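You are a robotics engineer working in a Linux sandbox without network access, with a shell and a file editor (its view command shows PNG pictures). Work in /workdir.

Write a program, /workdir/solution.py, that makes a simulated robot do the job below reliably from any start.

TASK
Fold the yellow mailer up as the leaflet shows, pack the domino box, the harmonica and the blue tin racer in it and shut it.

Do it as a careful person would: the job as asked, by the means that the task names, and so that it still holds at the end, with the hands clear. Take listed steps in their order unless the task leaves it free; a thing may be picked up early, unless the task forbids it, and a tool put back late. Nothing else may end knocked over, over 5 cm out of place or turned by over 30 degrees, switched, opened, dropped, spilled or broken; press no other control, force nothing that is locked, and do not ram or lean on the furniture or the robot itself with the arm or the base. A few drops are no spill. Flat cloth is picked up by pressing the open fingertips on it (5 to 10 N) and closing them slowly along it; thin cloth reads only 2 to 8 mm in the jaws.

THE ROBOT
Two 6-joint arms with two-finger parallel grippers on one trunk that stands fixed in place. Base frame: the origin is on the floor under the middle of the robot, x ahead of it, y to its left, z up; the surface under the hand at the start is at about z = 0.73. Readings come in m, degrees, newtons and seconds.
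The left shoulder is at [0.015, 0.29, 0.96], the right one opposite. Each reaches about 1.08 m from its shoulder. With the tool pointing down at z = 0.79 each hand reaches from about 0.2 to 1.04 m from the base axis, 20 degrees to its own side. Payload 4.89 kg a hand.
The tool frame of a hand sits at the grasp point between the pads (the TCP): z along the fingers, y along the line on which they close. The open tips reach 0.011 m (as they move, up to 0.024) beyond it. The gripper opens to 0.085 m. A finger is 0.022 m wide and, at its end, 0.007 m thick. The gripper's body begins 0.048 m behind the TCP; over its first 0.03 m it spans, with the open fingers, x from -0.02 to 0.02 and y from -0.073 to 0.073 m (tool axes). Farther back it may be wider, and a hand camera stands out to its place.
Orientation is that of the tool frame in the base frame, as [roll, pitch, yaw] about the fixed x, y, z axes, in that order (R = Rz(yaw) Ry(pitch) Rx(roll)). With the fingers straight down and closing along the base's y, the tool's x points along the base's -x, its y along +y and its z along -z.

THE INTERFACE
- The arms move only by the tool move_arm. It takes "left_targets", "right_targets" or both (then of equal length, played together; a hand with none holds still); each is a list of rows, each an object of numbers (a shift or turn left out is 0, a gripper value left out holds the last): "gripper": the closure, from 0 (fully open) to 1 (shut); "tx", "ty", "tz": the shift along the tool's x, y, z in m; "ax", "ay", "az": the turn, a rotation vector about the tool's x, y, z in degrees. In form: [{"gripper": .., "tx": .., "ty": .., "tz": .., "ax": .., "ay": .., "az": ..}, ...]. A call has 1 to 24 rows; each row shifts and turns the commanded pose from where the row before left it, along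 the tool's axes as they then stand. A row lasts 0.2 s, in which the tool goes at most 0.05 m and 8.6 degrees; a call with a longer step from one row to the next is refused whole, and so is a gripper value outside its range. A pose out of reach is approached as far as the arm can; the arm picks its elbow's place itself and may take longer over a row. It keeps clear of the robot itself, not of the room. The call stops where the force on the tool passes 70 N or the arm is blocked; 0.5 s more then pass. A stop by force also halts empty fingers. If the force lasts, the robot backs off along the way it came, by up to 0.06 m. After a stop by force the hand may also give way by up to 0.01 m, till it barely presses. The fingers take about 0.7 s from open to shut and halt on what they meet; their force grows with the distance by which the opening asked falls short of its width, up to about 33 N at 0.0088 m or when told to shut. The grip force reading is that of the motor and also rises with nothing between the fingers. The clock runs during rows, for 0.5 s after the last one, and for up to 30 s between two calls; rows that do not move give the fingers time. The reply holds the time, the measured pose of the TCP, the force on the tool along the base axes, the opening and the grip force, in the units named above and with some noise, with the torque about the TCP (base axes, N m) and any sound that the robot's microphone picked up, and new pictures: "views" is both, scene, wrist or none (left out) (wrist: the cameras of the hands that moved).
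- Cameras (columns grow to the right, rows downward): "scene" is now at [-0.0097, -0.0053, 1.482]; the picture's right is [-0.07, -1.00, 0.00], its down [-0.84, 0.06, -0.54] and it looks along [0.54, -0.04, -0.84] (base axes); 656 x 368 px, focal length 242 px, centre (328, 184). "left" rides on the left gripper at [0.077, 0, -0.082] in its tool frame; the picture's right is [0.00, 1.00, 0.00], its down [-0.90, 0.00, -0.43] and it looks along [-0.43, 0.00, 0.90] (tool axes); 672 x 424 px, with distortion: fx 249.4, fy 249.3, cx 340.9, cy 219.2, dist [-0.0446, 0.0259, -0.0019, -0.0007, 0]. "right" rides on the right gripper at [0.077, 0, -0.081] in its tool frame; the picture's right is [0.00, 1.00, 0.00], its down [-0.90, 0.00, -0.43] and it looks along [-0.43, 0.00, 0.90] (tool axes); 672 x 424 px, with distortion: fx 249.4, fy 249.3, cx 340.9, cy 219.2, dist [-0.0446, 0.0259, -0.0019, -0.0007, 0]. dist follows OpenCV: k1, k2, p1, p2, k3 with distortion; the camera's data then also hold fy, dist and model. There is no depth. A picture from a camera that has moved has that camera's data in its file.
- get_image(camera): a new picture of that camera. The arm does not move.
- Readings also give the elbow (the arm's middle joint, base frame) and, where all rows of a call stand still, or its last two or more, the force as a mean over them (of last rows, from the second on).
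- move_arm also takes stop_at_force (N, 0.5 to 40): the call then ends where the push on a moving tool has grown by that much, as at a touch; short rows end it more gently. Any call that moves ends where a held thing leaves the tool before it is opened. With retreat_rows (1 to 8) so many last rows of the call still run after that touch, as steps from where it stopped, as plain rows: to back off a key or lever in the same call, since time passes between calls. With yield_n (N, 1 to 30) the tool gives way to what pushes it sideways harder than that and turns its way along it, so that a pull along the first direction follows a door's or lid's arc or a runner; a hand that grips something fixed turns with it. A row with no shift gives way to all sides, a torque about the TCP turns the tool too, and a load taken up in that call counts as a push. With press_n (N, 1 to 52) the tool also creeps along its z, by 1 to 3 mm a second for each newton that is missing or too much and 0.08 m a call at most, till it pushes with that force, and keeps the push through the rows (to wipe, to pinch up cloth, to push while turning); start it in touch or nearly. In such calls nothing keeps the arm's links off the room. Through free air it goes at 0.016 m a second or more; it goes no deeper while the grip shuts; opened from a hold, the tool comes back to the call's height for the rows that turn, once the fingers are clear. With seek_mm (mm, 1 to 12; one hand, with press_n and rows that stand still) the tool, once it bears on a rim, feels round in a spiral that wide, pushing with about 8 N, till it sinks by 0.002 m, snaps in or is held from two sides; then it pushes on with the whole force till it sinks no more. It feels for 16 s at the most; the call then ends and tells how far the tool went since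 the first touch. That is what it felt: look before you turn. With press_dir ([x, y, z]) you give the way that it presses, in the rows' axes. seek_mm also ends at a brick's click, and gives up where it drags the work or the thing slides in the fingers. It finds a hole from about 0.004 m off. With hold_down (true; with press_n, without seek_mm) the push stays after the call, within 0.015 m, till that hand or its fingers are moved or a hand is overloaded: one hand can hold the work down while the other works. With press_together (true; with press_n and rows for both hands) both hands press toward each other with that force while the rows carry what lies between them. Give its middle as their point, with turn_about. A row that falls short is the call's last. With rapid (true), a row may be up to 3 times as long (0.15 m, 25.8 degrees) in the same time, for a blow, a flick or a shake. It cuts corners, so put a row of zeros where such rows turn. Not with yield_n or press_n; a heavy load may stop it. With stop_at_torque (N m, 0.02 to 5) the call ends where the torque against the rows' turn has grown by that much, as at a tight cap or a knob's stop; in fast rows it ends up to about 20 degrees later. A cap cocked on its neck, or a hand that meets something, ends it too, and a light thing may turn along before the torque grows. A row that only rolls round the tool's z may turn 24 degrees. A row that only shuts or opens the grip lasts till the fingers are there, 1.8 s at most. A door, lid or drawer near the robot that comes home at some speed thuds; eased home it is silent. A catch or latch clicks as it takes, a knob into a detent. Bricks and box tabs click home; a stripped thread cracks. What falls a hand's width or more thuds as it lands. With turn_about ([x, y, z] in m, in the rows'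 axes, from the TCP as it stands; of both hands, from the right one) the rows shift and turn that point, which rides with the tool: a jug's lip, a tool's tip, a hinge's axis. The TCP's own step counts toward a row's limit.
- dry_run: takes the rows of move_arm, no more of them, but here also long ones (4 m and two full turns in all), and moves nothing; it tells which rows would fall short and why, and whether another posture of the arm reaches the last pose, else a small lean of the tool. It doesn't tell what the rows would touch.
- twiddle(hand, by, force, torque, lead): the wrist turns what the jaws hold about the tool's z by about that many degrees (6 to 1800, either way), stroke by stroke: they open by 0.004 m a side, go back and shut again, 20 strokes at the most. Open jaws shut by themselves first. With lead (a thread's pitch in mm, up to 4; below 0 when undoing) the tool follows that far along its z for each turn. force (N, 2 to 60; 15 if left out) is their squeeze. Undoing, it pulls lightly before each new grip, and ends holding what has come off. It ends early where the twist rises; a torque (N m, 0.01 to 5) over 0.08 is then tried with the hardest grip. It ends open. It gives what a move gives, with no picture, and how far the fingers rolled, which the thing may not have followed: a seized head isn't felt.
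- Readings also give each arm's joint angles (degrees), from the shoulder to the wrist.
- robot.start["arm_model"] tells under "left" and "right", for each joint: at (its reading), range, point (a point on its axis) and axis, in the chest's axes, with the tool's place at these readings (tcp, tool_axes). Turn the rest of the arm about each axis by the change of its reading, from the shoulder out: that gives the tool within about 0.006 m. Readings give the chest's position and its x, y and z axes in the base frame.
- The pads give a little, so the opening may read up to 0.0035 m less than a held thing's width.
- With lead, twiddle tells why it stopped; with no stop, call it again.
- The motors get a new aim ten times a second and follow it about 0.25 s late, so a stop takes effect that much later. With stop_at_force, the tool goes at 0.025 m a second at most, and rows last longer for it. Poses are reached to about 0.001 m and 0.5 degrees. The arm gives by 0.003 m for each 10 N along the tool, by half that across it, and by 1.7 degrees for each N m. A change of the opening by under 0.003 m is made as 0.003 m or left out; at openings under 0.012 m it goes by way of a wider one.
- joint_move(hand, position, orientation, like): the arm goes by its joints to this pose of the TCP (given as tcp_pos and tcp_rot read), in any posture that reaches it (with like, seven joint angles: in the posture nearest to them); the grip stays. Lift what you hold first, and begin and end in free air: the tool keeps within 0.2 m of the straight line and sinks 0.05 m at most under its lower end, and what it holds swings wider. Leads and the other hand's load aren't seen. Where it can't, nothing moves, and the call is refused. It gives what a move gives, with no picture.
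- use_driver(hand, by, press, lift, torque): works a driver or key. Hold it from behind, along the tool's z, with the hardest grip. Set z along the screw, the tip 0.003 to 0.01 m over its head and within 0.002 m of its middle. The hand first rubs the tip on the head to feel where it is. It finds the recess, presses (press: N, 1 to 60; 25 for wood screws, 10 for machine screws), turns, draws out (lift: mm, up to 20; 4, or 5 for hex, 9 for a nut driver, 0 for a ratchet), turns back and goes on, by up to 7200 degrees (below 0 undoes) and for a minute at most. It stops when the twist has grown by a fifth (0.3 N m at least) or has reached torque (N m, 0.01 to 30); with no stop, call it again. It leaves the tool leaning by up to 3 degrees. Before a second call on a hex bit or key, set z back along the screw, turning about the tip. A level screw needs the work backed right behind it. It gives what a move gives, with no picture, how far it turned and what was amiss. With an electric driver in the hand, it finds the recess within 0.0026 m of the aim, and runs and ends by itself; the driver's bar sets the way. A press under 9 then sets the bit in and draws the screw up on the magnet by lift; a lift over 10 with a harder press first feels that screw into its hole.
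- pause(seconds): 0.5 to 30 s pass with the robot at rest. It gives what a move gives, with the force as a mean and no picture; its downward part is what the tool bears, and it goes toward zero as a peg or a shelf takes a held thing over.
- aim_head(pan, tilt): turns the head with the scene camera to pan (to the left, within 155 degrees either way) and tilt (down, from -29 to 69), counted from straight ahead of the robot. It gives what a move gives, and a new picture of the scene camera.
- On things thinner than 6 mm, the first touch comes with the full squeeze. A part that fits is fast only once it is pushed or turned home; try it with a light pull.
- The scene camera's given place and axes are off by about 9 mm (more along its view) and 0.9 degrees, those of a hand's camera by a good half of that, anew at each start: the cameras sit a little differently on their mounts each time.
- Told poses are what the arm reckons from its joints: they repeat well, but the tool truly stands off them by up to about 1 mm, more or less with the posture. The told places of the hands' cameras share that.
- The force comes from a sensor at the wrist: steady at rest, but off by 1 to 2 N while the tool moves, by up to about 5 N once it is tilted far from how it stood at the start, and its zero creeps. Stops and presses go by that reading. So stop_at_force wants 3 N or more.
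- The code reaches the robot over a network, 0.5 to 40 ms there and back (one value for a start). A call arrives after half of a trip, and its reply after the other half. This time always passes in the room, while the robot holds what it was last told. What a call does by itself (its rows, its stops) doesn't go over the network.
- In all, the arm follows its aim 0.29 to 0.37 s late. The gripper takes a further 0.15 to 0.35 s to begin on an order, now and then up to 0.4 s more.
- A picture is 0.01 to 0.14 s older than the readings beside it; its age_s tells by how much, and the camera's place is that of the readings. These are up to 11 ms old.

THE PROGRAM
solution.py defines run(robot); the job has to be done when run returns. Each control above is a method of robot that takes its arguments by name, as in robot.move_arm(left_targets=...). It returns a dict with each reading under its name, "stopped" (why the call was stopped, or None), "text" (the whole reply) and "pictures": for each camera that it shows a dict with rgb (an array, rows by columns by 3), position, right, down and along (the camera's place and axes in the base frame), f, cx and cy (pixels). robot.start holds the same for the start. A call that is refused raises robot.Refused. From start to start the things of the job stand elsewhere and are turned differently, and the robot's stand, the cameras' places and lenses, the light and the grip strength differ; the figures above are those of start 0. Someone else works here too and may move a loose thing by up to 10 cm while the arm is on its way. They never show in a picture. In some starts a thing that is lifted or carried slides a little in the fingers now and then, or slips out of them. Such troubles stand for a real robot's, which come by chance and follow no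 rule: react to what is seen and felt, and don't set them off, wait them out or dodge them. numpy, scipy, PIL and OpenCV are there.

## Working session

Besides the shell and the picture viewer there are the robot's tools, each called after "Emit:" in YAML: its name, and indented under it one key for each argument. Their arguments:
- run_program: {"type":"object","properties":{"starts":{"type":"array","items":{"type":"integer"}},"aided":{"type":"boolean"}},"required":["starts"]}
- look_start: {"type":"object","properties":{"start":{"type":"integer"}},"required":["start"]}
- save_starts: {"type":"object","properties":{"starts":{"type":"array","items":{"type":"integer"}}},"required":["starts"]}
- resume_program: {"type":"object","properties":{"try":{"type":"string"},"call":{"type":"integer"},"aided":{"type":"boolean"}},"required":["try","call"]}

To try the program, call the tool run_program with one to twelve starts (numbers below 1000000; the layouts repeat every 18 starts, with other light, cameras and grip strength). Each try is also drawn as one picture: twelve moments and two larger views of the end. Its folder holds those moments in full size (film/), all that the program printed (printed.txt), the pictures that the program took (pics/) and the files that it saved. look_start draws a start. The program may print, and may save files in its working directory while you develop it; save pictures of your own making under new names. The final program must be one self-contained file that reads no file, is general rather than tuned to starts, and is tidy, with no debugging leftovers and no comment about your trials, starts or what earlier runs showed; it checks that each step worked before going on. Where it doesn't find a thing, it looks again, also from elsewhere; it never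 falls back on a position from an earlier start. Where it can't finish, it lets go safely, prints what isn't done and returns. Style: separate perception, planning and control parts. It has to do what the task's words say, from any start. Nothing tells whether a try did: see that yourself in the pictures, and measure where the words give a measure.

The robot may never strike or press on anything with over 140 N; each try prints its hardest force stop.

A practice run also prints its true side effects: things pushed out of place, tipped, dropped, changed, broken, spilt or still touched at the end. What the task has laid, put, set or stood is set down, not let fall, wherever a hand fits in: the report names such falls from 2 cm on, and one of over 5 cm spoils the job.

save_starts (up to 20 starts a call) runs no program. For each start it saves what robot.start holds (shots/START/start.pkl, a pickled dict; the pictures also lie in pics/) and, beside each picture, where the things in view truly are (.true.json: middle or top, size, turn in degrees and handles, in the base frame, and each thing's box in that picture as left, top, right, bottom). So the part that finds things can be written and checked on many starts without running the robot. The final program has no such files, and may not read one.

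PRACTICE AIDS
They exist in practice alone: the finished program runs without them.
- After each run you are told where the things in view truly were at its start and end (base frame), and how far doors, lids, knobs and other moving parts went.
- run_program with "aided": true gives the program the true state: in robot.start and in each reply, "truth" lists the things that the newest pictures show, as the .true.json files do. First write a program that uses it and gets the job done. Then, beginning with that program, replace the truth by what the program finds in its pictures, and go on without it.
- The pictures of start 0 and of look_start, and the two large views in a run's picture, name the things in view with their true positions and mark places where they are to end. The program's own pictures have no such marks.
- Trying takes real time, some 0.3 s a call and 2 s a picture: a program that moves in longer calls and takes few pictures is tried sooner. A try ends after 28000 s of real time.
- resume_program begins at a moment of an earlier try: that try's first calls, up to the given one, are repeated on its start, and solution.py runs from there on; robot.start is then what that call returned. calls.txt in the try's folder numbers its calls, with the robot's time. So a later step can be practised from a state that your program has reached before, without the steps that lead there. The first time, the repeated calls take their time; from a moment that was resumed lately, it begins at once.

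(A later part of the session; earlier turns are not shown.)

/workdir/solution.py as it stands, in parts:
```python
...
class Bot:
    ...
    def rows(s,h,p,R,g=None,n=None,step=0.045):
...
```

View /workdir/tmp/a.png

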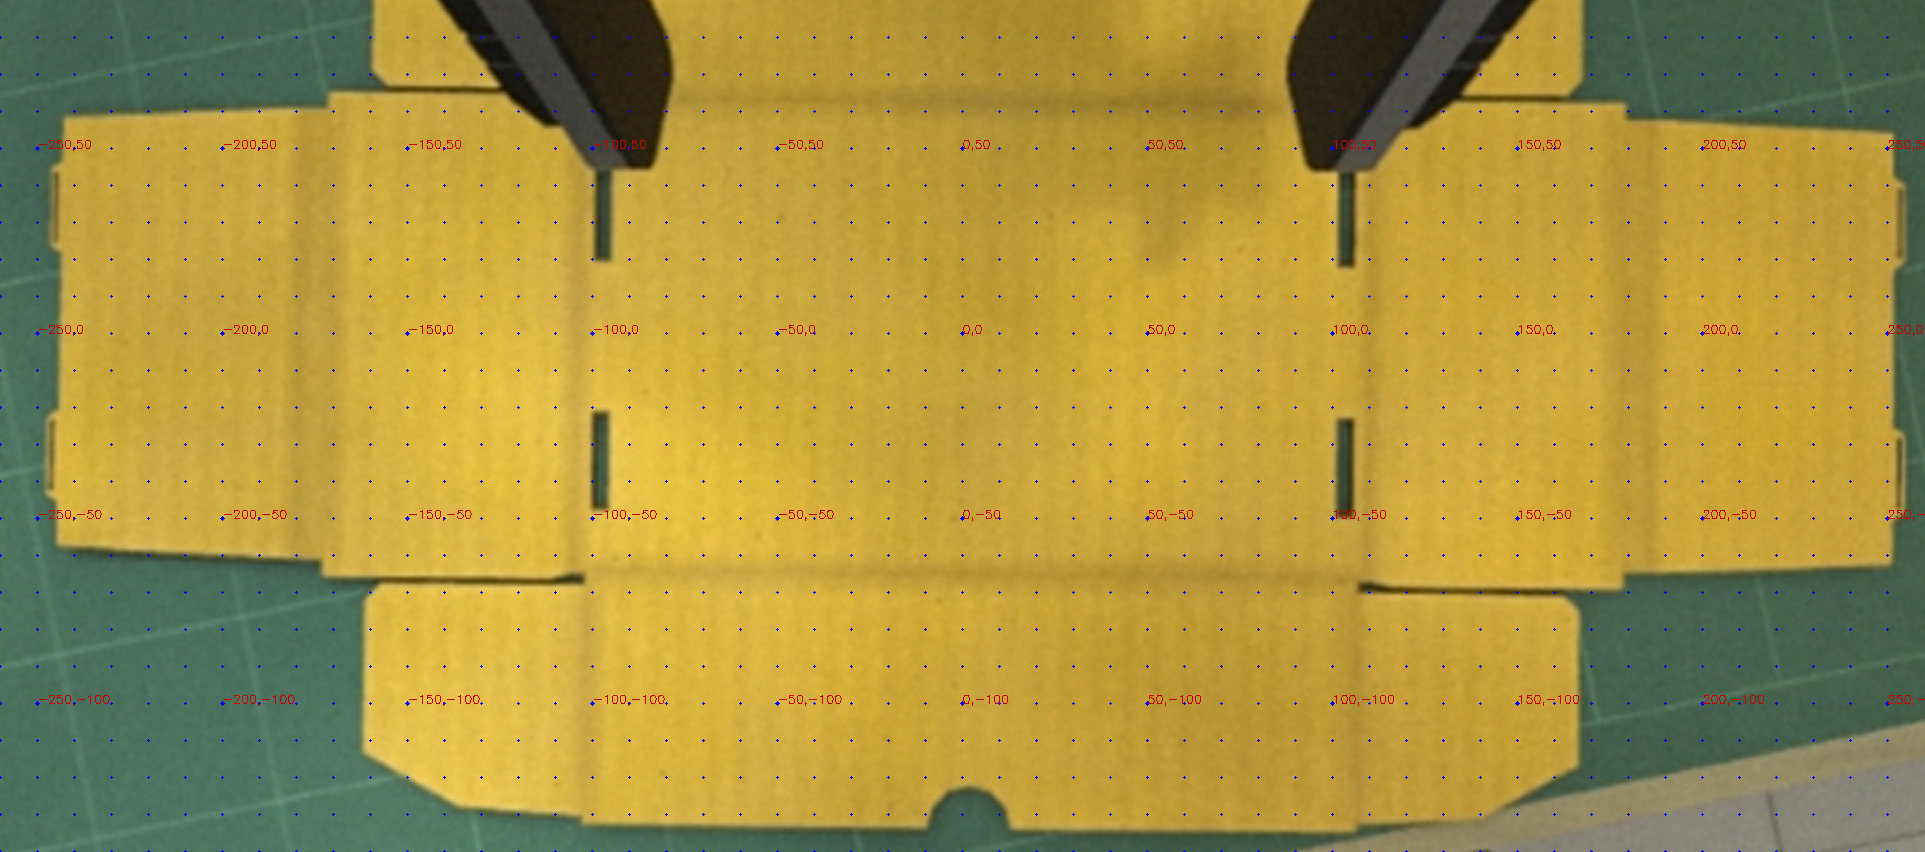

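View /workdir/tmp/b.png

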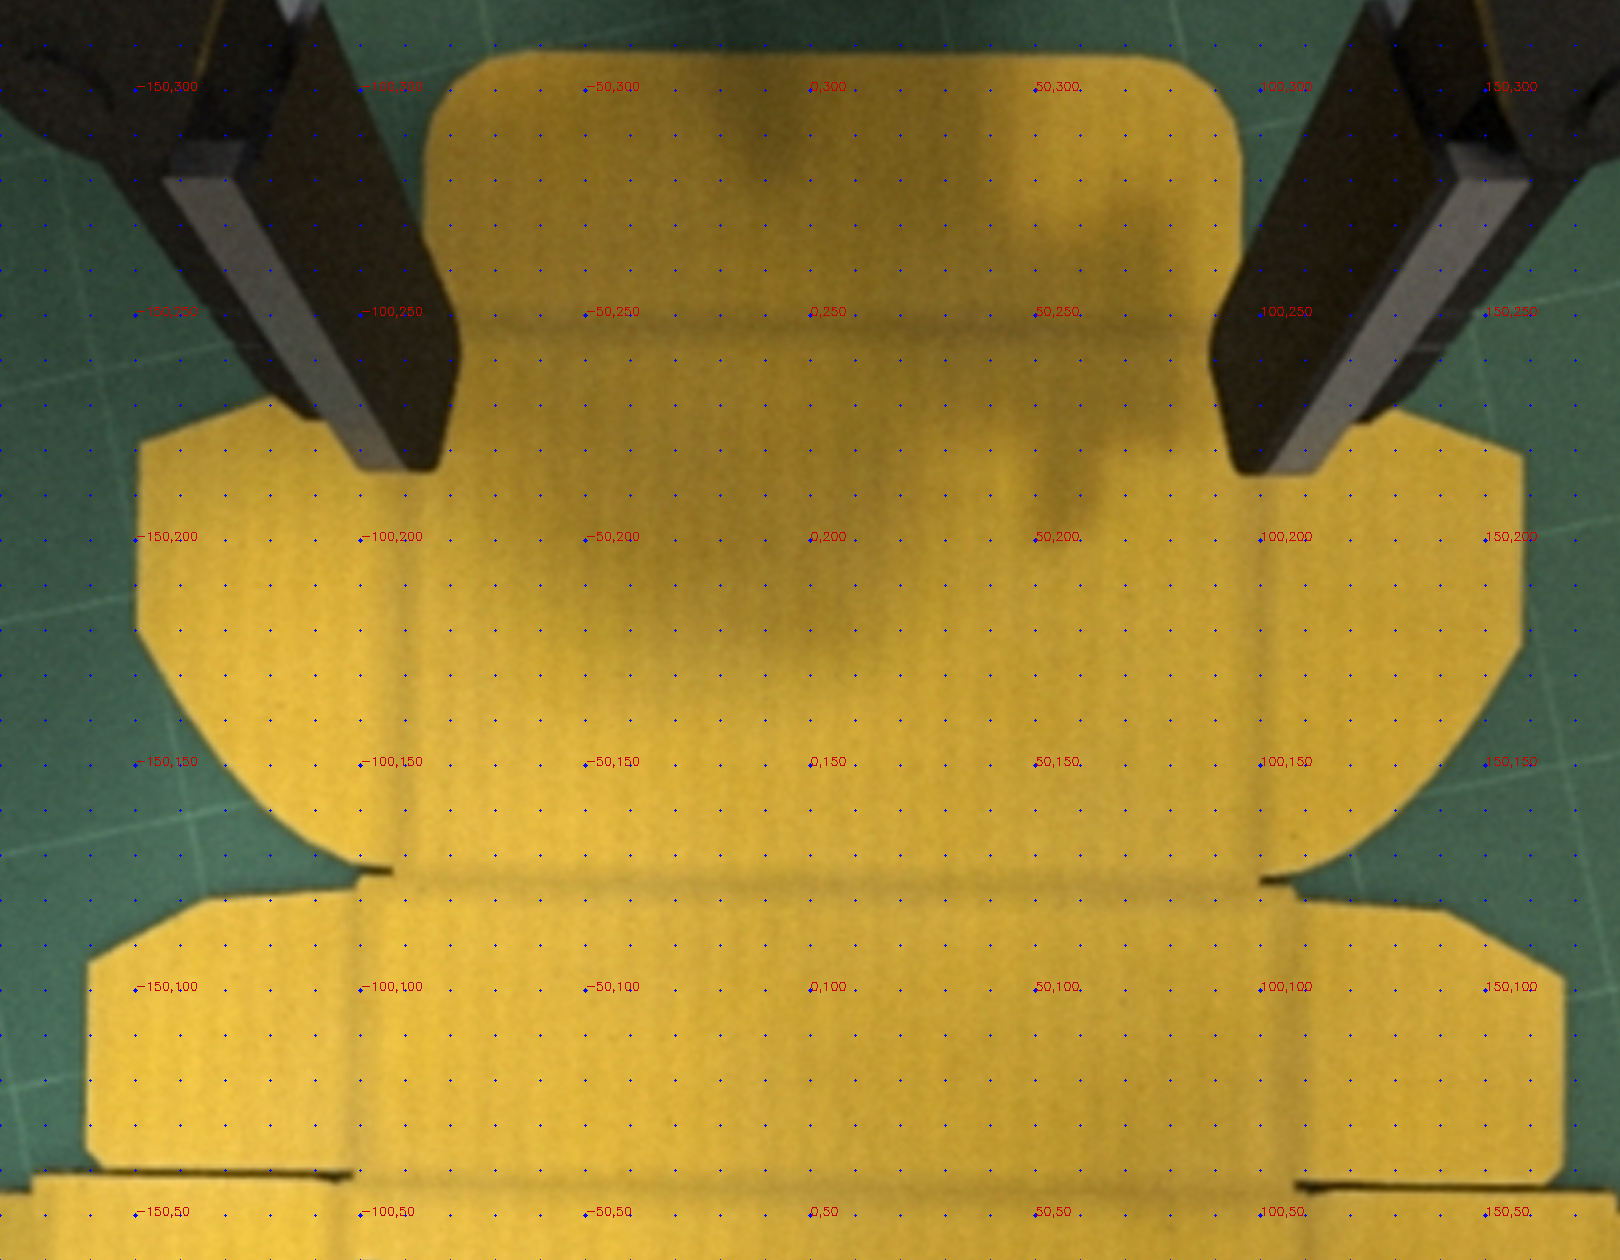

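```bash
cd /workdir; cat > lib0.py <<'E'
import numpy as np, cv2, pickle, json, time
from scipy.spatial.transform import Rotation as Rot
np.set_printoptions(precision=1,suppress=True,linewidth=200)
def R_of(rpy): return Rot.from_euler('xyz',rpy,degrees=True).as_matrix()
def rpy_of(R): return Rot.from_matrix(R).as_euler('xyz',degrees=True)
def rot(axis,deg): return Rot.from_rotvec(np.array(axis,float)*deg,degrees=True).as_matrix()
def frame(z,x):
    z=np.array(z,float);z/=np.linalg.norm(z);x=np.array(x,float);x=x-z*(x@z);x/=np.linalg.norm(x)
    return np.column_stack([x,np.cross(z,x),z])
U,V,W=np.eye(3)
sind=lambda a:np.sin(np.radians(a)); cosd=lambda a:np.cos(np.radians(a))
TIP=24.
class Bot:
    """all in the mailer frame, mm; poses are of the point TIP beyond the TCP"""
    def __init__(s,robot,c,yaw):
        s.r=robot; s.last=robot.start; s.setframe(c,yaw); s.cmd={}
        for h in ('left','right'): s.cmd[h]=(np.array(robot.start[h+'_tcp_pos']),R_of(robot.start[h+'_tcp_rot']))
    def setframe(s,c,yaw): s.o=np.array([c[0],c[1],.73]); s.M=rot(W,yaw)
    def toW(s,p,R): Rw=s.M@R; return s.o+s.M@np.array(p,float)/1000-Rw[:,2]*TIP/1000,Rw
    def toM(s,p,R): return s.M.T@(p+R[:,2]*TIP/1000-s.o)*1000,s.M.T@R
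    def meas(s,h): return s.toM(np.array(s.last[h+'_tcp_pos']),R_of(s.last[h+'_tcp_rot']))
    def at(s,h): return s.toM(*s.cmd[h])
    def force(s,h): return s.M.T@np.array(s.last[h+'_contact_force'])
    def sync(s,h): s.cmd[h]=(np.array(s.last[h+'_tcp_pos']),R_of(s.last[h+'_tcp_rot']))
    def path(s,step=40,ang=8,g={},tag='',**kw):
        P={h:kw.pop(h) for h in ('left','right') if h in kw}
        P={h:(w if isinstance(w,list) else [w]) for h,w in P.items()}
        cur={h:s.at(h) for h in P}; rows={h:[] for h in P}
        for i in range(len(next(iter(P.values())))):
            n=1
            for h in P:
                p,R=P[h][i][:2];p=np.array(p,float)
                n=max(n,int(np.ceil(np.linalg.norm(p-cur[h][0])/step-1e-6)),int(np.ceil(np.linalg.norm(Rot.from_matrix(cur[h][1].T@R).as_rotvec(degrees=True))/ang-1e-6)))
            for h in P:
                p,R=P[h][i][:2];p=np.array(p,float);p0,R0=cur[h];rv=Rot.from_matrix(R0.T@R).as_rotvec()
                for k in range(1,n+1):
                    pw,Rw=s.toW(p0+(p-p0)*k/n,R0@Rot.from_rotvec(rv*k/n).as_matrix())
                    a,A=s.cmd[h]; t=A.T@(pw-a); r=Rot.from_matrix(A.T@Rw).as_rotvec(degrees=True)
                    row=dict(zip(['tx','ty','tz','ax','ay','az'],map(float,[*t,*r])))
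                    if len(P[h][i])>2: row['gripper']=float(P[h][i][2])
                    rows[h].append(row); s.cmd[h]=(pw,Rw)
                cur[h]=(p,R)
        N=len(rows[h]); views=kw.pop('views',None)
        for i in range(0,N,24):
            if views and i+24>=N: kw['views']=views
            s.last=s.r.move_arm(**{h+'_targets':rows[h][i:i+24] for h in P},**kw)
            if s.last['stopped']: break
        s.show(P,tag)
        if s.last['stopped'] or 'press_n' in kw:
            for h in P: s.sync(h)
        return s.last
    def show(s,hs=('left','right'),tag=''):
        for h in hs:
            p,R=s.meas(h); c,C=s.at(h)
            print(f"{tag:10s} t={s.last['clock']:.1f} {h[0]} at",p,'err',p-c,'%.1fdeg'%np.linalg.norm(Rot.from_matrix(C.T@R).as_rotvec(degrees=True)),'F',s.force(h),'w %.1f'%(s.last[h+'_gripper_width']*1000),s.last['stopped'] or '',s.last.get('sound',''))
    def truth(s,*cams):
        T={}
        for c in cams or ['scene']:
            r=s.r.get_image(camera=c)
            tr=r['truth']; tr=tr['things'] if isinstance(tr,dict) else tr
            for x in tr: T[x['name']]=x
        m=T.get('yellow mailer')
        print('   TRUTH',None if not m else (s.M.T@(np.array(m['centre'])-s.o)*1000,m['yaw'],m['tilt']),{''.join(w[0] for w in n[14:].split()):x['now'] for n,x in T.items() if 'now' in x})
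        return T
def true_pose(robot):
    tr=robot.start['truth']; tr=tr['things'] if isinstance(tr,dict) else tr
    m=[x for x in tr if x['name']=='yellow mailer'][0]
    return m['centre'],m['yaw']
E
cat lib0.py > solution.py; cat >> solution.py <<'E'
def run(robot):
    print(str(robot.start['truth'])[:300])
    b=Bot(robot,*true_pose(robot))
    RL=frame([sind(25),0,-cosd(25)],-U)   # leaning to the left, camera outward
    RR=frame([0,sind(10),-cosd(10)],-V)
    b.path(left=((-40,20,120),RL,1),right=((200,-140,150),RR,1))
    b.path(left=((-40,20,15),RL))
    r=b.path(left=((-40,20,-5),RL),stop_at_force=4); print(r['text'])
    r=b.path(left=b.at('left'),press_n=20,hold_down=True); print(r['text'])
    b.path(right=((70,-145,100),RR))
    b.path(right=((70,-145,12),RR)); b.show()
    r=b.path(right=((70,-145,-5),RR),stop_at_force=4,step=2); 
    p,_=b.at('right')
    for dz in (0,-1,-1,0,1,1,1):
        p=p+W*dz; b.path(right=(p,RR),tag=f'dz {dz}')
    b.truth('scene','right')
    for k in range(12):
        p=p+V*1; b.path(right=(p,RR),tag='in')
        if b.force('right')[1]<-6: break
    b.show(); b.truth('scene','right')
E
```

```text
(no output)
```

Emit:
run_program:
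  starts: [12]
  aided: true

```text
start 12: the program ran to its end; ended at 27 s after 30 calls; force stops 0; side effects: toy box is still touched; picture: runs/003_start12/film.png
truly, at the start (base frame, m): yellow mailer middle [0.499, 0.193, 0.731], turned -91.0 degrees; domino box middle [0.557, -0.182, 0.748], turned 93.0 degrees; yellow mailer inside top [0.503, 0.193, 0.733], turned -91.0 degrees; harmonica middle [0.387, -0.182, 0.748], turned 94.0 degrees; blue tin racer middle [0.467, -0.182, 0.748], turned 84.0 degrees; yellow mailer left lid wing middle [0.688, 0.307, 0.731], turned to 0.0 degrees (shut 90.0, open 0.0); yellow mailer left back ear middle [0.594, 0.319, 0.731], turned to 0.0 degrees (shut 90.0, open 0.0); yellow mailer lid middle [0.685, 0.191, 0.731], turned to -0.0 degrees (shut 90.0, open 0.0); yellow mailer back wall middle [0.593, 0.192, 0.731], turned to -0.0 degrees (shut 90.0, open 0.0); yellow mailer tuck flap middle [0.774, 0.189, 0.731], turned to -0.0 degrees (shut 90.0, open 0.0); yellow mailer left outer wall middle [0.501, 0.329, 0.731], turned to 0.0 degrees (shut 90.0, open 0.0); yellow mailer left wall top middle [0.502, 0.365, 0.731], turned to 0.0 degrees (shut 90.0, open 0.0); mailer leaflet middle [0.956, 0.237, 0.863], turned -105.0 degrees; yellow mailer left inner wall middle [0.502, 0.401, 0.731], turned to 0.0 degrees (shut 90.0, open 0.0); posting board middle [0.487, -0.182, 0.734], turned 90.0 degrees; yellow mailer right lid wing middle [0.685, 0.074, 0.731], turned to 0.0 degrees (shut 90.0, open 0.0)
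truly, at the end (base frame, m): yellow mailer middle [0.5, 0.192, 0.731], turned -91.0 degrees; domino box middle [0.557, -0.182, 0.748], turned 93.0 degrees; yellow mailer inside top [0.504, 0.192, 0.733], turned -91.0 degrees; harmonica middle [0.387, -0.182, 0.748], turned 94.0 degrees; blue tin racer middle [0.467, -0.182, 0.748], turned 84.0 degrees; yellow mailer right front ear middle [0.405, 0.066, 0.732], turned to -0.0 degrees (shut 90.0, open 0.0); yellow mailer front wall middle [0.406, 0.193, 0.732], turned to 0.0 degrees (shut 90.0, open 0.0); yellow mailer left outer wall middle [0.502, 0.328, 0.732], turned to 0.0 degrees (shut 90.0, open 0.0); yellow mailer back wall middle [0.594, 0.191, 0.731], turned to 0.0 degrees (shut 90.0, open 0.0); yellow mailer left back ear middle [0.594, 0.318, 0.732], turned to 0.0 degrees (shut 90.0, open 0.0); yellow mailer left wall top middle [0.502, 0.364, 0.732], turned to -0.0 degrees (shut 90.0, open 0.0); yellow mailer left front ear middle [0.409, 0.321, 0.732], turned to 0.0 degrees (shut 90.0, open 0.0); yellow mailer right outer wall middle [0.498, 0.056, 0.731], turned to 0.0 degrees (shut 90.0, open 0.0); yellow mailer left inner wall middle [0.503, 0.399, 0.732], turned to -0.0 degrees (shut 90.0, open 0.0); yellow mailer right wall top middle [0.497, 0.02, 0.732], turned to -0.0 degrees (shut 90.0, open 0.0); yellow mailer lid middle [0.686, 0.189, 0.732], turned to -0.0 degrees (shut 90.0, open 0.0)
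truly, parts that move: yellow mailer left lid wing turns from 90 (shut) to 0 (open) degrees: 0 at the start, 0 to 0 on the way, 0 at the end; yellow mailer left back ear turns from 90 (shut) to 0 (open) degrees: 0 at the start, 0 to 0 on the way, 0 at the end; yellow mailer lid turns from 90 (shut) to 0 (open) degrees: -0 at the start, -0 to -0 on the way, -0 at the end; yellow mailer back wall turns from 90 (shut) to 0 (open) degrees: -0 at the start, -0 to -0 on the way, 0 at the end; yellow mailer tuck flap turns from 90 (shut) to 0 (open) degrees: -0 at the start, -0 to -0 on the way, -0 at the end; yellow mailer left outer wall turns from 90 (shut) to 0 (open) degrees: 0 at the start, 0 to 0 on the way, 0 at the end; yellow mailer left wall top turns from 90 (shut) to 0 (open) degrees: 0 at the start, 0 to 0 on the way, -0 at the end; yellow mailer left inner wall turns from 90 (shut) to 0 (open) degrees: 0 at the start, 0 to 0 on the way, -0 at the end
e row's line, as far along as the tool got 
dz 0       t=12.0 r at [  70.8 -145.4    1.8] err [-0.1 -0.   0.2] 0.3deg F [0.7 0.4 1.5] w 0.0  
dz -1      t=12.8 r at [  70.8 -145.4    1.6] err [-0.1 -0.   1. ] 0.3deg F [0.5 1.5 3.2] w 0.0  
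dz -1      t=13.7 r at [  70.8 -145.4    1.6] err [-0.1 -0.   2. ] 0.3deg F [1.1 1.2 6.2] w 0.0  
dz 0       t=14.5 r at [  70.8 -145.4    1.6] err [-0.1 -0.   2. ] 0.3deg F [1.4 1.1 6.4] w 0.0  
dz 1       t=15.3 r at [  70.8 -145.4    1.6] err [-0.1 -0.   1. ] 0.3deg F [0.5 1.2 4.1] w 0.0  
dz 1       t=16.2 r at [  71.  -145.8    1.6] err [ 0.1 -0.4  0. ] 0.3deg F [0.9 0.7 1.4] w 0.0  
dz 1       t=17.0 r at [  70.6 -145.     2.8] err [-0.3  0.4  0.2] 0.3deg F [1.1 0.2 0.8] w 0.0  
   TRUTH (array([1., 1., 1.]), -91.0, 0) {'fw': 0.0, 'low': 0.0, 'bw': 0.0, 'lbe': 0.0, 'lwt': -0.0, 'lfe': 0.0, 'liw': -0.0, 'row': 0.0, 'l': -0.0, 'llw': 0.0, 'rwt': -0.0, 'rfe': -0.0}
in         t=17.9 r at [  70.5 -144.5    3. ] err [-0.4 -0.1  0.4] 0.3deg F [0.4 0.1 1. ] w 0.0  
in         t=18.8 r at [  70.3 -143.2    2.2] err [-0.6  0.2 -0.4] 0.3deg F [ 0.6 -0.3  0.5] w 0.0  
in         t=19.6 r at [  70.5 -142.4    2.6] err [-0.5 -0.   0. ] 0.3deg F [ 0.6 -0.2  0.7] w 0.0  
in         t=20.4 r at [  70.2 -141.8    2.7] err [-0.7 -0.4  0.1] 0.3deg F [ 0.5 -0.5  0.7] w 0.0  
in         t=21.3 r at [  69.9 -140.4    2.1] err [-1.  -0.  -0.5] 0.3deg F [ 0.4 -0.3  0.7] w 0.0  
in         t=22.1 r at [  70.1 -139.5    2.2] err [-0.8 -0.1 -0.4] 0.3deg F [ 0.3 -0.6  0.7] w 0.0  
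in         t=22.9 r at [  70.9 -138.4    2.5] err [-0.   0.  -0.1] 0.3deg F [ 0.2 -0.7  1.3] w 0.0  
in         t=23.8 r at [  70.6 -137.2    2.8] err [-0.3  0.2  0.2] 0.3deg F [-0.1 -0.2  1.1] w 0.0  
in         t=24.6 r at [  70.7 -136.3    2. ] err [-0.3  0.1 -0.6] 0.3deg F [ 0.3 -0.1  0.6] w 0.0  
in         t=25.5 r at [  70.6 -135.     2.2] err [-0.3  0.4 -0.4] 0.3deg F [ 0.3 -0.2  0.7] w 0.0  
in         t=26.3 r at [  70.6 -134.1    2.5] err [-0.3  0.3 -0.1] 0.3deg F [ 0.4 -0.5  0.8] w 0.0  
in         t=27.1 r at [  70.4 -133.4    2.6] err [-0.5 -0.   0. ] 0.3deg F [ 0.4 -0.5  0.9] w 0.0  
           t=27.1 l at [-38.8  20.9   7. ] err [ 0.7  0.6 -0.1] 0.2deg F [-3.7 -1.7 19.5] w 0.0  
           t=27.1 r at [  70.4 -133.4    2.6] err [-0.5 -0.   0. ] 0.3deg F [ 0.4 -0.5  0.9] w 0.0  
   TRUTH (array([1., 1., 1.]), -91.0, 0) {'rfe': -0.0, 'fw': 0.0, 'low': 0.0, 'bw': 0.0, 'lbe': 0.0, 'lwt': -0.0, 'lfe': 0.0, 'row': 0.0, 'liw': -0.0, 'rwt': -0.0, 'l': -0.0}
```

```bash
cd /workdir; head -70 runs/003_start12/printed.txt | cut -c1-330; ls runs/003_start12/pics
```

```text
[{'name': 'yellow mailer', 'centre': [0.499, 0.193, 0.731], 'size': [0.206, 0.123, 0.003], 'yaw': -91.0, 'tilt': 0, 'foot_top_z': [0.73, 0.733]}, {'name': 'domino box', 'centre': [0.557, -0.182, 0.748], 'size': [0.096, 0.05, 0.02], 'yaw': 93.0, 'tilt': 0, 'foot_top_z': [0.738, 0.758]}, {'name': 'yel
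           t=3.1 l at [-39.9  19.4 119.9] err [ 0.1 -0.6 -0.1] 0.2deg F [0.6 0.  0.3] w 0.0  
           t=3.1 r at [ 199.8 -140.6  149.8] err [-0.2 -0.6 -0.2] 0.3deg F [0.6 0.4 1. ] w 0.0  
           t=4.3 l at [-39.8  19.9  15.6] err [ 0.2 -0.1  0.6] 0.2deg F [0.8 0.1 0.7] w 0.0  
           t=5.6 l at [-40.4  19.9   7.5] err [-0.4 -0.1 12.5] 0.2deg F [1.  0.7 1.3] w 0.0 stopped in row 1 (left hand): the force on the tool changed by as much as was asked; the commanded pose now lies on the row's line, as far along as the tool got 
clock: 5.6
left_tcp_pos: [0.5198, 0.2432, 0.7593]
left_tcp_rot: [-179.9, 25.0, 89.2]
left_contact_force: [0.7, -1.0, 1.3]
left_torque: [0.24, 0.1, -0.02]
left_gripper_width: 0.0
left_gripper_force: 12.4
left_joint angles: [-7.5, 25.9, 0.0, 129.6, 151.6, 65.3, -99.1]
left_elbow: [0.2449, 0.4369, 1.3418]
right_tcp_pos: [0.3514, -0.0041, 0.9036]
right_tcp_rot: [-179.8, 9.8, 178.9]
right_contact_force: [0.1, -0.1, 1.4]
right_torque: [0.02, 0.04, -0.01]
right_gripper_width: 0.0
right_gripper_force: 18.1
right_joint angles: [43.1, 9.0, 0.0, 120.5, 136.4, 96.9, 43.8]
right_elbow: [0.104, -0.37, 1.38]
left joints allow a turn about the tool's z of: [70.0, -270.0]
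chest position: [-0.0, -0.0001, 0.9601]
chest axes: [[1.0, 0.0, 0.0], [0.0, 1.0, 0.0], [0.0, 0.0, 1.0]]
head pan, tilt: [5.7, 58.1]
stopped in row 1 (left hand): the force on the tool changed by as much as was asked; the commanded pose now lies on the row's line, as far along as the tool got
           t=6.4 l at [-39.5  20.3   7.1] err [ 0.9  0.4 -0.4] 0.2deg F [-2.9 -2.  11.2] w 0.0  
clock: 6.4
left_tcp_pos: [0.5201, 0.2422, 0.7589]
left_tcp_rot: [-180.0, 24.8, 89.2]
left_contact_force: [-1.9, 2.9, 11.2]
left_still pressing with: 20
left_torque: [0.3, 0.12, 0.01]
left_gripper_width: 0.0
left_gripper_force: 12.7
left_joint angles: [-7.3, 26.0, 0.0, 129.6, 151.8, 65.5, -98.9]
left_elbow: [0.246, 0.4369, 1.3418]
right_tcp_pos: [0.3512, -0.0041, 0.9037]
right_tcp_rot: [-179.8, 9.8, 178.9]
right_contact_force: [0.0, -0.2, 1.2]
right_torque: [0.02, 0.02, 0.0]
right_gripper_width: 0.0
right_gripper_force: 18.2
right_joint angles: [43.1, 9.0, 0.0, 120.5, 136.4, 96.9, 43.8]
right_elbow: [0.104, -0.37, 1.38]
left joints allow a turn about the tool's z of: [70.0, -270.0]
chest position: [-0.0002, -0.0001, 0.9601]
chest axes: [[1.0, 0.0, 0.0002], [0.0, 1.0, 0.0], [-0.0002, 0.0, 1.0]]
head pan, tilt: [5.7, 58.1]
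           t=7.9 r at [  70.2 -145.8   99.5] err [ 0.2 -0.8 -0.5] 0.5deg F [0.8 0.4 0.3] w 0.0  
           t=9.1 r at [  70.4 -145.6   11.9] err [ 0.4 -0.6 -0.1] 0.3deg F [0.1 0.1 1.2] w 0.0  
           t=9.1 l at [-39.1  20.7   7. ] err [ 0.4  0.4 -0.1] 0.2deg F [-3.8 -2.3 19.8] w 0.0  
           t=9.1 r at [  70.4 -145.6   11.9] err [ 0.4 -0.6 -0.1] 0.3deg F [0.1 0.1 1.2] w 0.0  
           t=11.2 r at [  70.9 -145.4    1.6] err [ 0.9 -0.4  6.6] 0.3deg F [0.5 0.5 1.6] w 0.0 stopped in row 8 (right hand): the force on the tool changed by as much as was asked; the commanded pose now lies on the row's line, as far along as the tool got 
dz 0       t=12.0 r at [  70.8 -145.4    1.8] err [-0.1 -0.   0.2] 0.3deg F [0.7 0.4 1.5] w 0.0  
dz -1      t=12.8 r at [  70.8 -145.4    1.6] err [-0.1 -0.   1. ] 0.3deg F [0.5 1.5 3.2] w 0.0  
dz -1      t=13.7 r at [  70.8 -145.4    1.6] err [-0.1 -0.   2. ] 0.3deg F [1.1 1.2 6.2] w 0.0  
dz 0       t=14.5 r at [  70.8 -145.4    1.6] err [-0.1 -0.   2. ] 0.3deg F [1.4 1.1 6.4] w 0.0  
dz 1       t=15.3 r at [  70.8 -145.4    1.6] err [-0.1 -0.   1. ] 0.3deg F [0.5 1.2 4.1] w 0.0  
dz 1       t=16.2 r at [  71.  -145.8    1.6] err [ 0.1 -0.4  0. ] 0.3deg F [0.9 0.7 1.4] w 0.0  
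dz 1       t=17.0 r at [  70.6 -145.     2.8] err [-0.3  0.4  0.2] 0.3deg F [1.1 0.2 0.8] w 0.0  
   TRUTH (array([1., 1., 1.]), -91.0, 0) {'fw': 0.0, 'low': 0.0, 'bw': 0.0, 'lbe': 0.0, 'lwt': -0.0, 'lfe': 0.0, 'liw': -0.0, 'row': 0.0, 'l': -0.0, 'llw': 0.0, 'rwt': -0.0, 'rfe': -0.0}
in         t=17.9 r at [  70.5 -144.5    3. ] err [-0.4 -0.1  0.4] 0.3deg F [0.4 0.1 1. ] w 0.0  
in         t=18.8 r at [  70.3 -143.2    2.2] err [-0.6  0.2 -0.4] 0.3deg F [ 0.6 -0.3  0.5] w 0.0  
in         t=19.6 r at [  70.5 -142.4    2.6] err [-0.5 -0.   0. ] 0.3deg F [ 0.6 -0.2  0.7] w 0.0  
in         t=20.4 r at [  70.2 -141.8    2.7] err [-0.7 -0.4  0.1] 0.3deg F [ 0.5 -0.5  0.7] w 0.0  
in         t=21.3 r at [  69.9 -140.4    2.1] err [-1.  -0.  -0.5] 0.3deg F [ 0.4 -0.3  0.7] w 0.0  
in         t=22.1 r at [  70.1 -139.5    2.2] err [-0.8 -0.1 -0.4] 0.3deg F [ 0.3 -0.6  0.7] w 0.0  
in         t=22.9 r at [  70.9 -138.4    2.5] err [-0.   0.  -0.1] 0.3deg F [ 0.2 -0.7  1.3] w 0.0  
000_left.json
000_left.png
000_right.json
000_right.png
000_scene.json
000_scene.png
018_scene.json
018_scene.png
019_right.json
019_right.png
034_scene.json
034_scene.png
035_right.json
035_right.png
```

```bash
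cd /workdir; cat lib0.py > solution.py; cat >> solution.py <<'E'
def run(robot):
    b=Bot(robot,*true_pose(robot))
    RL=frame([sind(25),-sind(20),-cosd(25)],[-1,1,0])
    RR=frame([0,0,-1],-V)
    b.path(left=((-70,35,120),RL,1),right=((200,-140,150),RR,1))
    b.path(left=((-70,35,15),RL))
    b.path(left=((-70,35,-5),RL),stop_at_force=4)
    b.path(left=b.at('left'),press_n=25,hold_down=True)
    b.path(right=[((60,-145,100),RR),((60,-145,6),RR)])
    b.path(right=((60,-145,-5),RR),stop_at_force=3,step=2); 
    p,_=b.at('right'); z0=p[2]
    b.path(right=(p-W*.4,RR))
    b.path(right=(p-W*.4+V*15,RR),stop_at_force=5,step=1)
    p,_=b.at('right')
    for k in range(4):
        p=p+V*.7; b.path(right=(p,RR),tag='in')
        if b.force('right')[1]<-9: break
    b.truth('scene','right')
    L=-61.5-(p[1]+11); print('L',L)
    def arc(a): return (np.array([60,-61.5-L*cosd(a)-11,z0+L*sind(a)]),RR)
    for a in (10,20,35,50,65):
        b.path(right=[arc(a-5),arc(a)],tag=f'arc {a}'); b.truth()
    p,_=b.at('right')
    b.path(right=[(p+[0,-5,10],RR),(p+[0,-60,10],RR)]); b.truth('scene','right')
    robot.pause(seconds=10); b.truth()
E
```

```text
(no output)
```

Emit:
run_program:
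  starts: [12]
  aided: true

```text
start 12: the program ran to its end; ended at 35 s after 29 calls; force stops 0; side effects: toy box is still touched; picture: runs/004_start12/film.png
truly, at the start (base frame, m): yellow mailer middle [0.499, 0.193, 0.731], turned -91.0 degrees; domino box middle [0.557, -0.182, 0.748], turned 93.0 degrees; yellow mailer inside top [0.503, 0.193, 0.733], turned -91.0 degrees; harmonica middle [0.387, -0.182, 0.748], turned 94.0 degrees; blue tin racer middle [0.467, -0.182, 0.748], turned 84.0 degrees; yellow mailer left lid wing middle [0.688, 0.307, 0.731], turned to 0.0 degrees (shut 90.0, open 0.0); yellow mailer left back ear middle [0.594, 0.319, 0.731], turned to 0.0 degrees (shut 90.0, open 0.0); yellow mailer lid middle [0.685, 0.191, 0.731], turned to -0.0 degrees (shut 90.0, open 0.0); yellow mailer back wall middle [0.593, 0.192, 0.731], turned to -0.0 degrees (shut 90.0, open 0.0); yellow mailer tuck flap middle [0.774, 0.189, 0.731], turned to -0.0 degrees (shut 90.0, open 0.0); yellow mailer left outer wall middle [0.501, 0.329, 0.731], turned to 0.0 degrees (shut 90.0, open 0.0); yellow mailer left wall top middle [0.502, 0.365, 0.731], turned to 0.0 degrees (shut 90.0, open 0.0); mailer leaflet middle [0.956, 0.237, 0.863], turned -105.0 degrees; yellow mailer left inner wall middle [0.502, 0.401, 0.731], turned to 0.0 degrees (shut 90.0, open 0.0); posting board middle [0.487, -0.182, 0.734], turned 90.0 degrees; yellow mailer right lid wing middle [0.685, 0.074, 0.731], turned to 0.0 degrees (shut 90.0, open 0.0)
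truly, at the end (base frame, m): yellow mailer middle [0.5, 0.192, 0.731], turned -90.0 degrees; domino box middle [0.557, -0.182, 0.748], turned 93.0 degrees; yellow mailer inside top [0.504, 0.192, 0.733], turned -90.0 degrees; harmonica middle [0.387, -0.182, 0.748], turned 94.0 degrees; blue tin racer middle [0.467, -0.182, 0.748], turned 84.0 degrees; yellow mailer left back ear middle [0.593, 0.319, 0.732], turned to 0.0 degrees (shut 90.0, open 0.0); yellow mailer left outer wall middle [0.5, 0.328, 0.732], turned to 0.0 degrees (shut 90.0, open 0.0); yellow mailer back wall middle [0.594, 0.192, 0.731], turned to 0.0 degrees (shut 90.0, open 0.0); yellow mailer left wall top middle [0.5, 0.363, 0.732], turned to -0.0 degrees (shut 90.0, open 0.0); yellow mailer front wall middle [0.406, 0.192, 0.732], turned to 0.8 degrees (shut 90.0, open 0.0); yellow mailer right front ear middle [0.408, 0.064, 0.732], turned to 0.0 degrees (shut 90.0, open 0.0); yellow mailer left inner wall middle [0.5, 0.399, 0.732], turned to -0.0 degrees (shut 90.0, open 0.0); yellow mailer left front ear middle [0.408, 0.319, 0.732], turned to 0.0 degrees (shut 90.0, open 0.0); yellow mailer left lid wing middle [0.687, 0.308, 0.732], turned to 0.0 degrees (shut 90.0, open 0.0); yellow mailer lid middle [0.687, 0.192, 0.732], turned to -0.0 degrees (shut 90.0, open 0.0); yellow mailer right outer wall middle [0.5, 0.056, 0.732], turned to 0.0 degrees (shut 90.0, open 0.0)
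truly, parts that move: yellow mailer left lid wing turns from 90 (shut) to 0 (open) degrees: 0 at the start, 0 to 0 on the way, 0 at the end; yellow mailer left back ear turns from 90 (shut) to 0 (open) degrees: 0 at the start, 0 to 0 on the way, 0 at the end; yellow mailer lid turns from 90 (shut) to 0 (open) degrees: -0 at the start, -0 to -0 on the way, -0 at the end; yellow mailer back wall turns from 90 (shut) to 0 (open) degrees: -0 at the start, -0 to -0 on the way, 0 at the end; yellow mailer tuck flap turns from 90 (shut) to 0 (open) degrees: -0 at the start, -0 to -0 on the way, -0 at the end; yellow mailer left outer wall turns from 90 (shut) to 0 (open) degrees: 0 at the start, 0 to 0 on the way, 0 at the end; yellow mailer left wall top turns from 90 (shut) to 0 (open) degrees: 0 at the start, 0 to 0 on the way, -0 at the end; yellow mailer left inner wall turns from 90 (shut) to 0 (open) degrees: 0 at the start, 0 to 0 on the way, -0 at the end
was asked; the commanded pose now lies on the row's line, as far along as the tool got 
in         t=15.7 r at [  59.9 -137.6   -0.3] err [-0.4 -0.6  0. ] 0.5deg F [-0.3 -2.1  2.4] w 0.0  
in         t=16.5 r at [  59.9 -137.5   -0.3] err [-0.4 -1.3  0. ] 0.5deg F [ 0.1 -3.4  3.3] w 0.0  
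in         t=17.4 r at [  59.9 -137.5   -0.3] err [-0.4 -1.9  0. ] 0.6deg F [ 0.4 -5.6  3.8] w 0.0  
in         t=18.2 r at [  60.6 -136.7   -0.2] err [ 0.3 -1.8  0.1] 0.7deg F [ 1.  -5.9  3.5] w 0.0  
   TRUTH (array([1., 1., 1.]), -90.0, 0) {'lbe': 0.0, 'fw': -0.0, 'low': 0.0, 'rfe': 0.0, 'bw': 0.0, 'lwt': -0.0, 'liw': -0.0, 'lfe': 0.0, 'llw': 0.0, 'row': 0.0, 'l': -0.0}
L 62.38604395090803
arc 10     t=19.3 r at [  60.3 -134.1    9.5] err [ 0.3 -0.2 -0.8] 0.5deg F [ 0.6 -0.4  0.3] w 0.0  
   TRUTH (array([1., 1., 1.]), -90.0, 0) {'lbe': 0.0, 'low': 0.0, 'fw': 0.8, 'rfe': 0.0, 'bw': 0.0, 'lwt': -0.0, 'liw': -0.0, 'lfe': 0.0, 'llw': 0.0, 'row': 0.0, 'l': -0.0}
arc 20     t=20.4 r at [  60.1 -131.1   20.5] err [ 0.1  0.  -0.3] 0.5deg F [-0.1 -0.5  0.6] w 0.0  
   TRUTH (array([1., 1., 1.]), -90.0, 0) {'lbe': 0.0, 'low': 0.0, 'fw': 0.8, 'rfe': 0.0, 'bw': 0.0, 'lwt': -0.0, 'liw': -0.0, 'lfe': 0.0, 'llw': 0.0, 'row': 0.0, 'l': -0.0}
arc 35     t=21.4 r at [  60.3 -123.    34.8] err [ 0.3  0.6 -0.5] 0.5deg F [ 0.1 -0.4  0. ] w 0.0  
   TRUTH (array([1., 1., 1.]), -90.0, 0) {'lbe': 0.0, 'low': 0.0, 'fw': 0.8, 'rfe': 0.0, 'bw': 0.0, 'lwt': -0.0, 'liw': -0.0, 'lfe': 0.0, 'llw': 0.0, 'row': 0.0, 'l': -0.0}
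arc 50     t=22.5 r at [  60.2 -112.9   47.3] err [ 0.2 -0.3  0. ] 0.5deg F [ 0.3 -0.9  0.6] w 0.0  
   TRUTH (array([1., 1., 1.]), -90.0, 0) {'lbe': 0.0, 'low': 0.0, 'fw': 0.8, 'bw': 0.0, 'rfe': 0.0, 'lwt': -0.0, 'liw': -0.0, 'lfe': 0.0, 'llw': 0.0, 'row': 0.0, 'l': -0.0}
arc 65     t=23.6 r at [ 60.  -98.5  55.5] err [-0.   0.3 -0.5] 0.6deg F [ 0.2 -0.8 -0.7] w 0.0  
   TRUTH (array([1., 1., 1.]), -90.0, 0) {'lbe': 0.0, 'low': 0.0, 'fw': 0.8, 'bw': 0.0, 'rfe': 0.0, 'lwt': -0.0, 'liw': -0.0, 'lfe': 0.0, 'row': 0.0, 'llw': 0.0, 'l': -0.0}
           t=24.8 r at [  60.1 -158.8   65.6] err [ 0.1  0.1 -0.4] 0.5deg F [-0.1  0.3  0.8] w 0.0  
   TRUTH (array([1., 1., 1.]), -90.0, 0) {'lbe': 0.0, 'low': 0.0, 'bw': 0.0, 'lwt': -0.0, 'fw': 0.8, 'rfe': 0.0, 'liw': -0.0, 'lfe': 0.0, 'llw': 0.0, 'l': -0.0, 'row': 0.0}
   TRUTH (array([1., 1., 1.]), -90.0, 0) {'lbe': 0.0, 'low': 0.0, 'bw': 0.0, 'lwt': -0.0, 'fw': 0.8, 'rfe': 0.0, 'liw': -0.0, 'lfe': 0.0, 'llw': 0.0, 'l': -0.0, 'row': 0.0}
```

```bash
cd /workdir; head -12 runs/004_start12/printed.txt | cut -c1-140; python3 - <<'E'
import re
s=open('lib0.py').read()
s=s.replace("""s.last['stopped'] or '',s.last.get('sound',''))""","""(s.last['stopped'] or '')[:60],s.last.get('sound',''),s.angles())""")
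s=s.replace("""    def truth(s,*cams):""","""    watch=()
    def angles(s):
        T={''.join(w[0] for w in x['name'][14:].split()):x['now'] for x in s.last.get('truth',[]) if 'now' in x}
        return ' '.join(f'{k}={T.get(k)}' for k in s.watch)
    def ang(s,k):
        return {''.join(w[0] for w in x['name'][14:].split()):x['now'] for x in s.last.get('truth',[]) if 'now' in x}.get(k)
    def truth(s,*cams):""")
open('lib0.py','w').write(s)
E
cat lib0.py > solution.py; cat >> solution.py <<'E'
def run(robot):
    b=Bot(robot,*true_pose(robot)); b.watch=['fw']
    RL=frame([sind(25),-sind(20),-cosd(25)],[-1,1,0])
    RR=frame([0,0,-1],-V)
    b.path(left=((-70,35,120),RL,1),right=((200,-140,150),RR,1))
    b.path(left=((-70,35,15),RL))
    b.path(left=((-70,35,-5),RL),stop_at_force=4)
    b.path(left=b.at('left'),press_n=40,hold_down=True)
    b.path(right=[((60,-145,100),RR)])
    b.truth('scene')
    for name,RR,off,N in [('vert x',frame([0,0,-1],-V),11,12),('lean away 3',frame([0,sind(3),-cosd(3)],-V),11,12),('lean over 8',frame([0,-sind(8),-cosd(8)],-V),11,12),('back y',frame([0,0,-1],U),7.5,12)]:
        print('=====',name)
        b.path(right=[((40,-145,30),RR),((40,-145,6),RR)])
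        b.path(right=((40,-145,-5),RR),stop_at_force=3,step=2); 
        p,_=b.at('right'); z0=p[2]
        p=np.array([40,-126.5-off,z0-.3]);b.path(right=(p,RR))
        for k in range(8):
            p=p+V*1; b.path(right=(p,RR),tag='in')
            if b.force('right')[1]<-N: break
        for dz in (1.5,3,5,8,12,17,23):
            b.path(right=(p+W*dz+V*(65-np.sqrt(65**2-dz**2)),RR),tag=f'up {dz}',views='scene' if dz in(5,23) else 'none')
            if b.force('right')[1]>-2: break
        b.path(right=[((40,-145,30),RR)],views='scene')
E
```

```text
           t=4.3 l at [-69.6  34.9 119.8] err [ 0.4 -0.1 -0.2] 0.3deg F [0.3 0.  1. ] w 0.0  
           t=4.3 r at [ 199.8 -140.   149.2] err [-0.2  0.  -0.8] 0.4deg F [0. 0. 1.] w 0.0  
           t=5.5 l at [-69.8  35.2  15. ] err [ 0.2  0.2 -0. ] 0.3deg F [1.  0.2 0.7] w 0.0  
           t=6.8 l at [-70.   35.3   8.6] err [-0.   0.3 13.6] 0.2deg F [ 0.6 -0.4  1.9] w 0.0 stopped in row 1 (left hand): the force on th
           t=7.6 l at [-69.9  35.2   8.1] err [ 0.1 -0.  -0.6] 0.3deg F [-4.5  0.3 13.4] w 0.0  
           t=9.6 r at [  60.4 -145.4    4.7] err [ 0.4 -0.4 -1.3] 0.3deg F [-0.1 -0.1  0.1] w 0.0  
           t=11.2 r at [  60.6 -145.4   -0.5] err [ 0.6 -0.4  4.5] 0.3deg F [ 0.1 -0.4  0.7] w 0.0 stopped in row 5 (right hand): the force 
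           t=12.1 r at [  60.4 -144.9   -0.3] err [-0.2  0.5  0.6] 0.3deg F [ 0.8 -0.8  2.8] w 0.0  
           t=14.8 r at [  60.3 -137.7   -0.3] err [-0.3 -7.3  0.6] 0.3deg F [ 0.4 -0.5  0.4] w 0.0 stopped in row 11 (right hand): the force
in         t=15.7 r at [  59.9 -137.6   -0.3] err [-0.4 -0.6  0. ] 0.5deg F [-0.3 -2.1  2.4] w 0.0  
in         t=16.5 r at [  59.9 -137.5   -0.3] err [-0.4 -1.3  0. ] 0.5deg F [ 0.1 -3.4  3.3] w 0.0  
in         t=17.4 r at [  59.9 -137.5   -0.3] err [-0.4 -1.9  0. ] 0.6deg F [ 0.4 -5.6  3.8] w 0.0  
```

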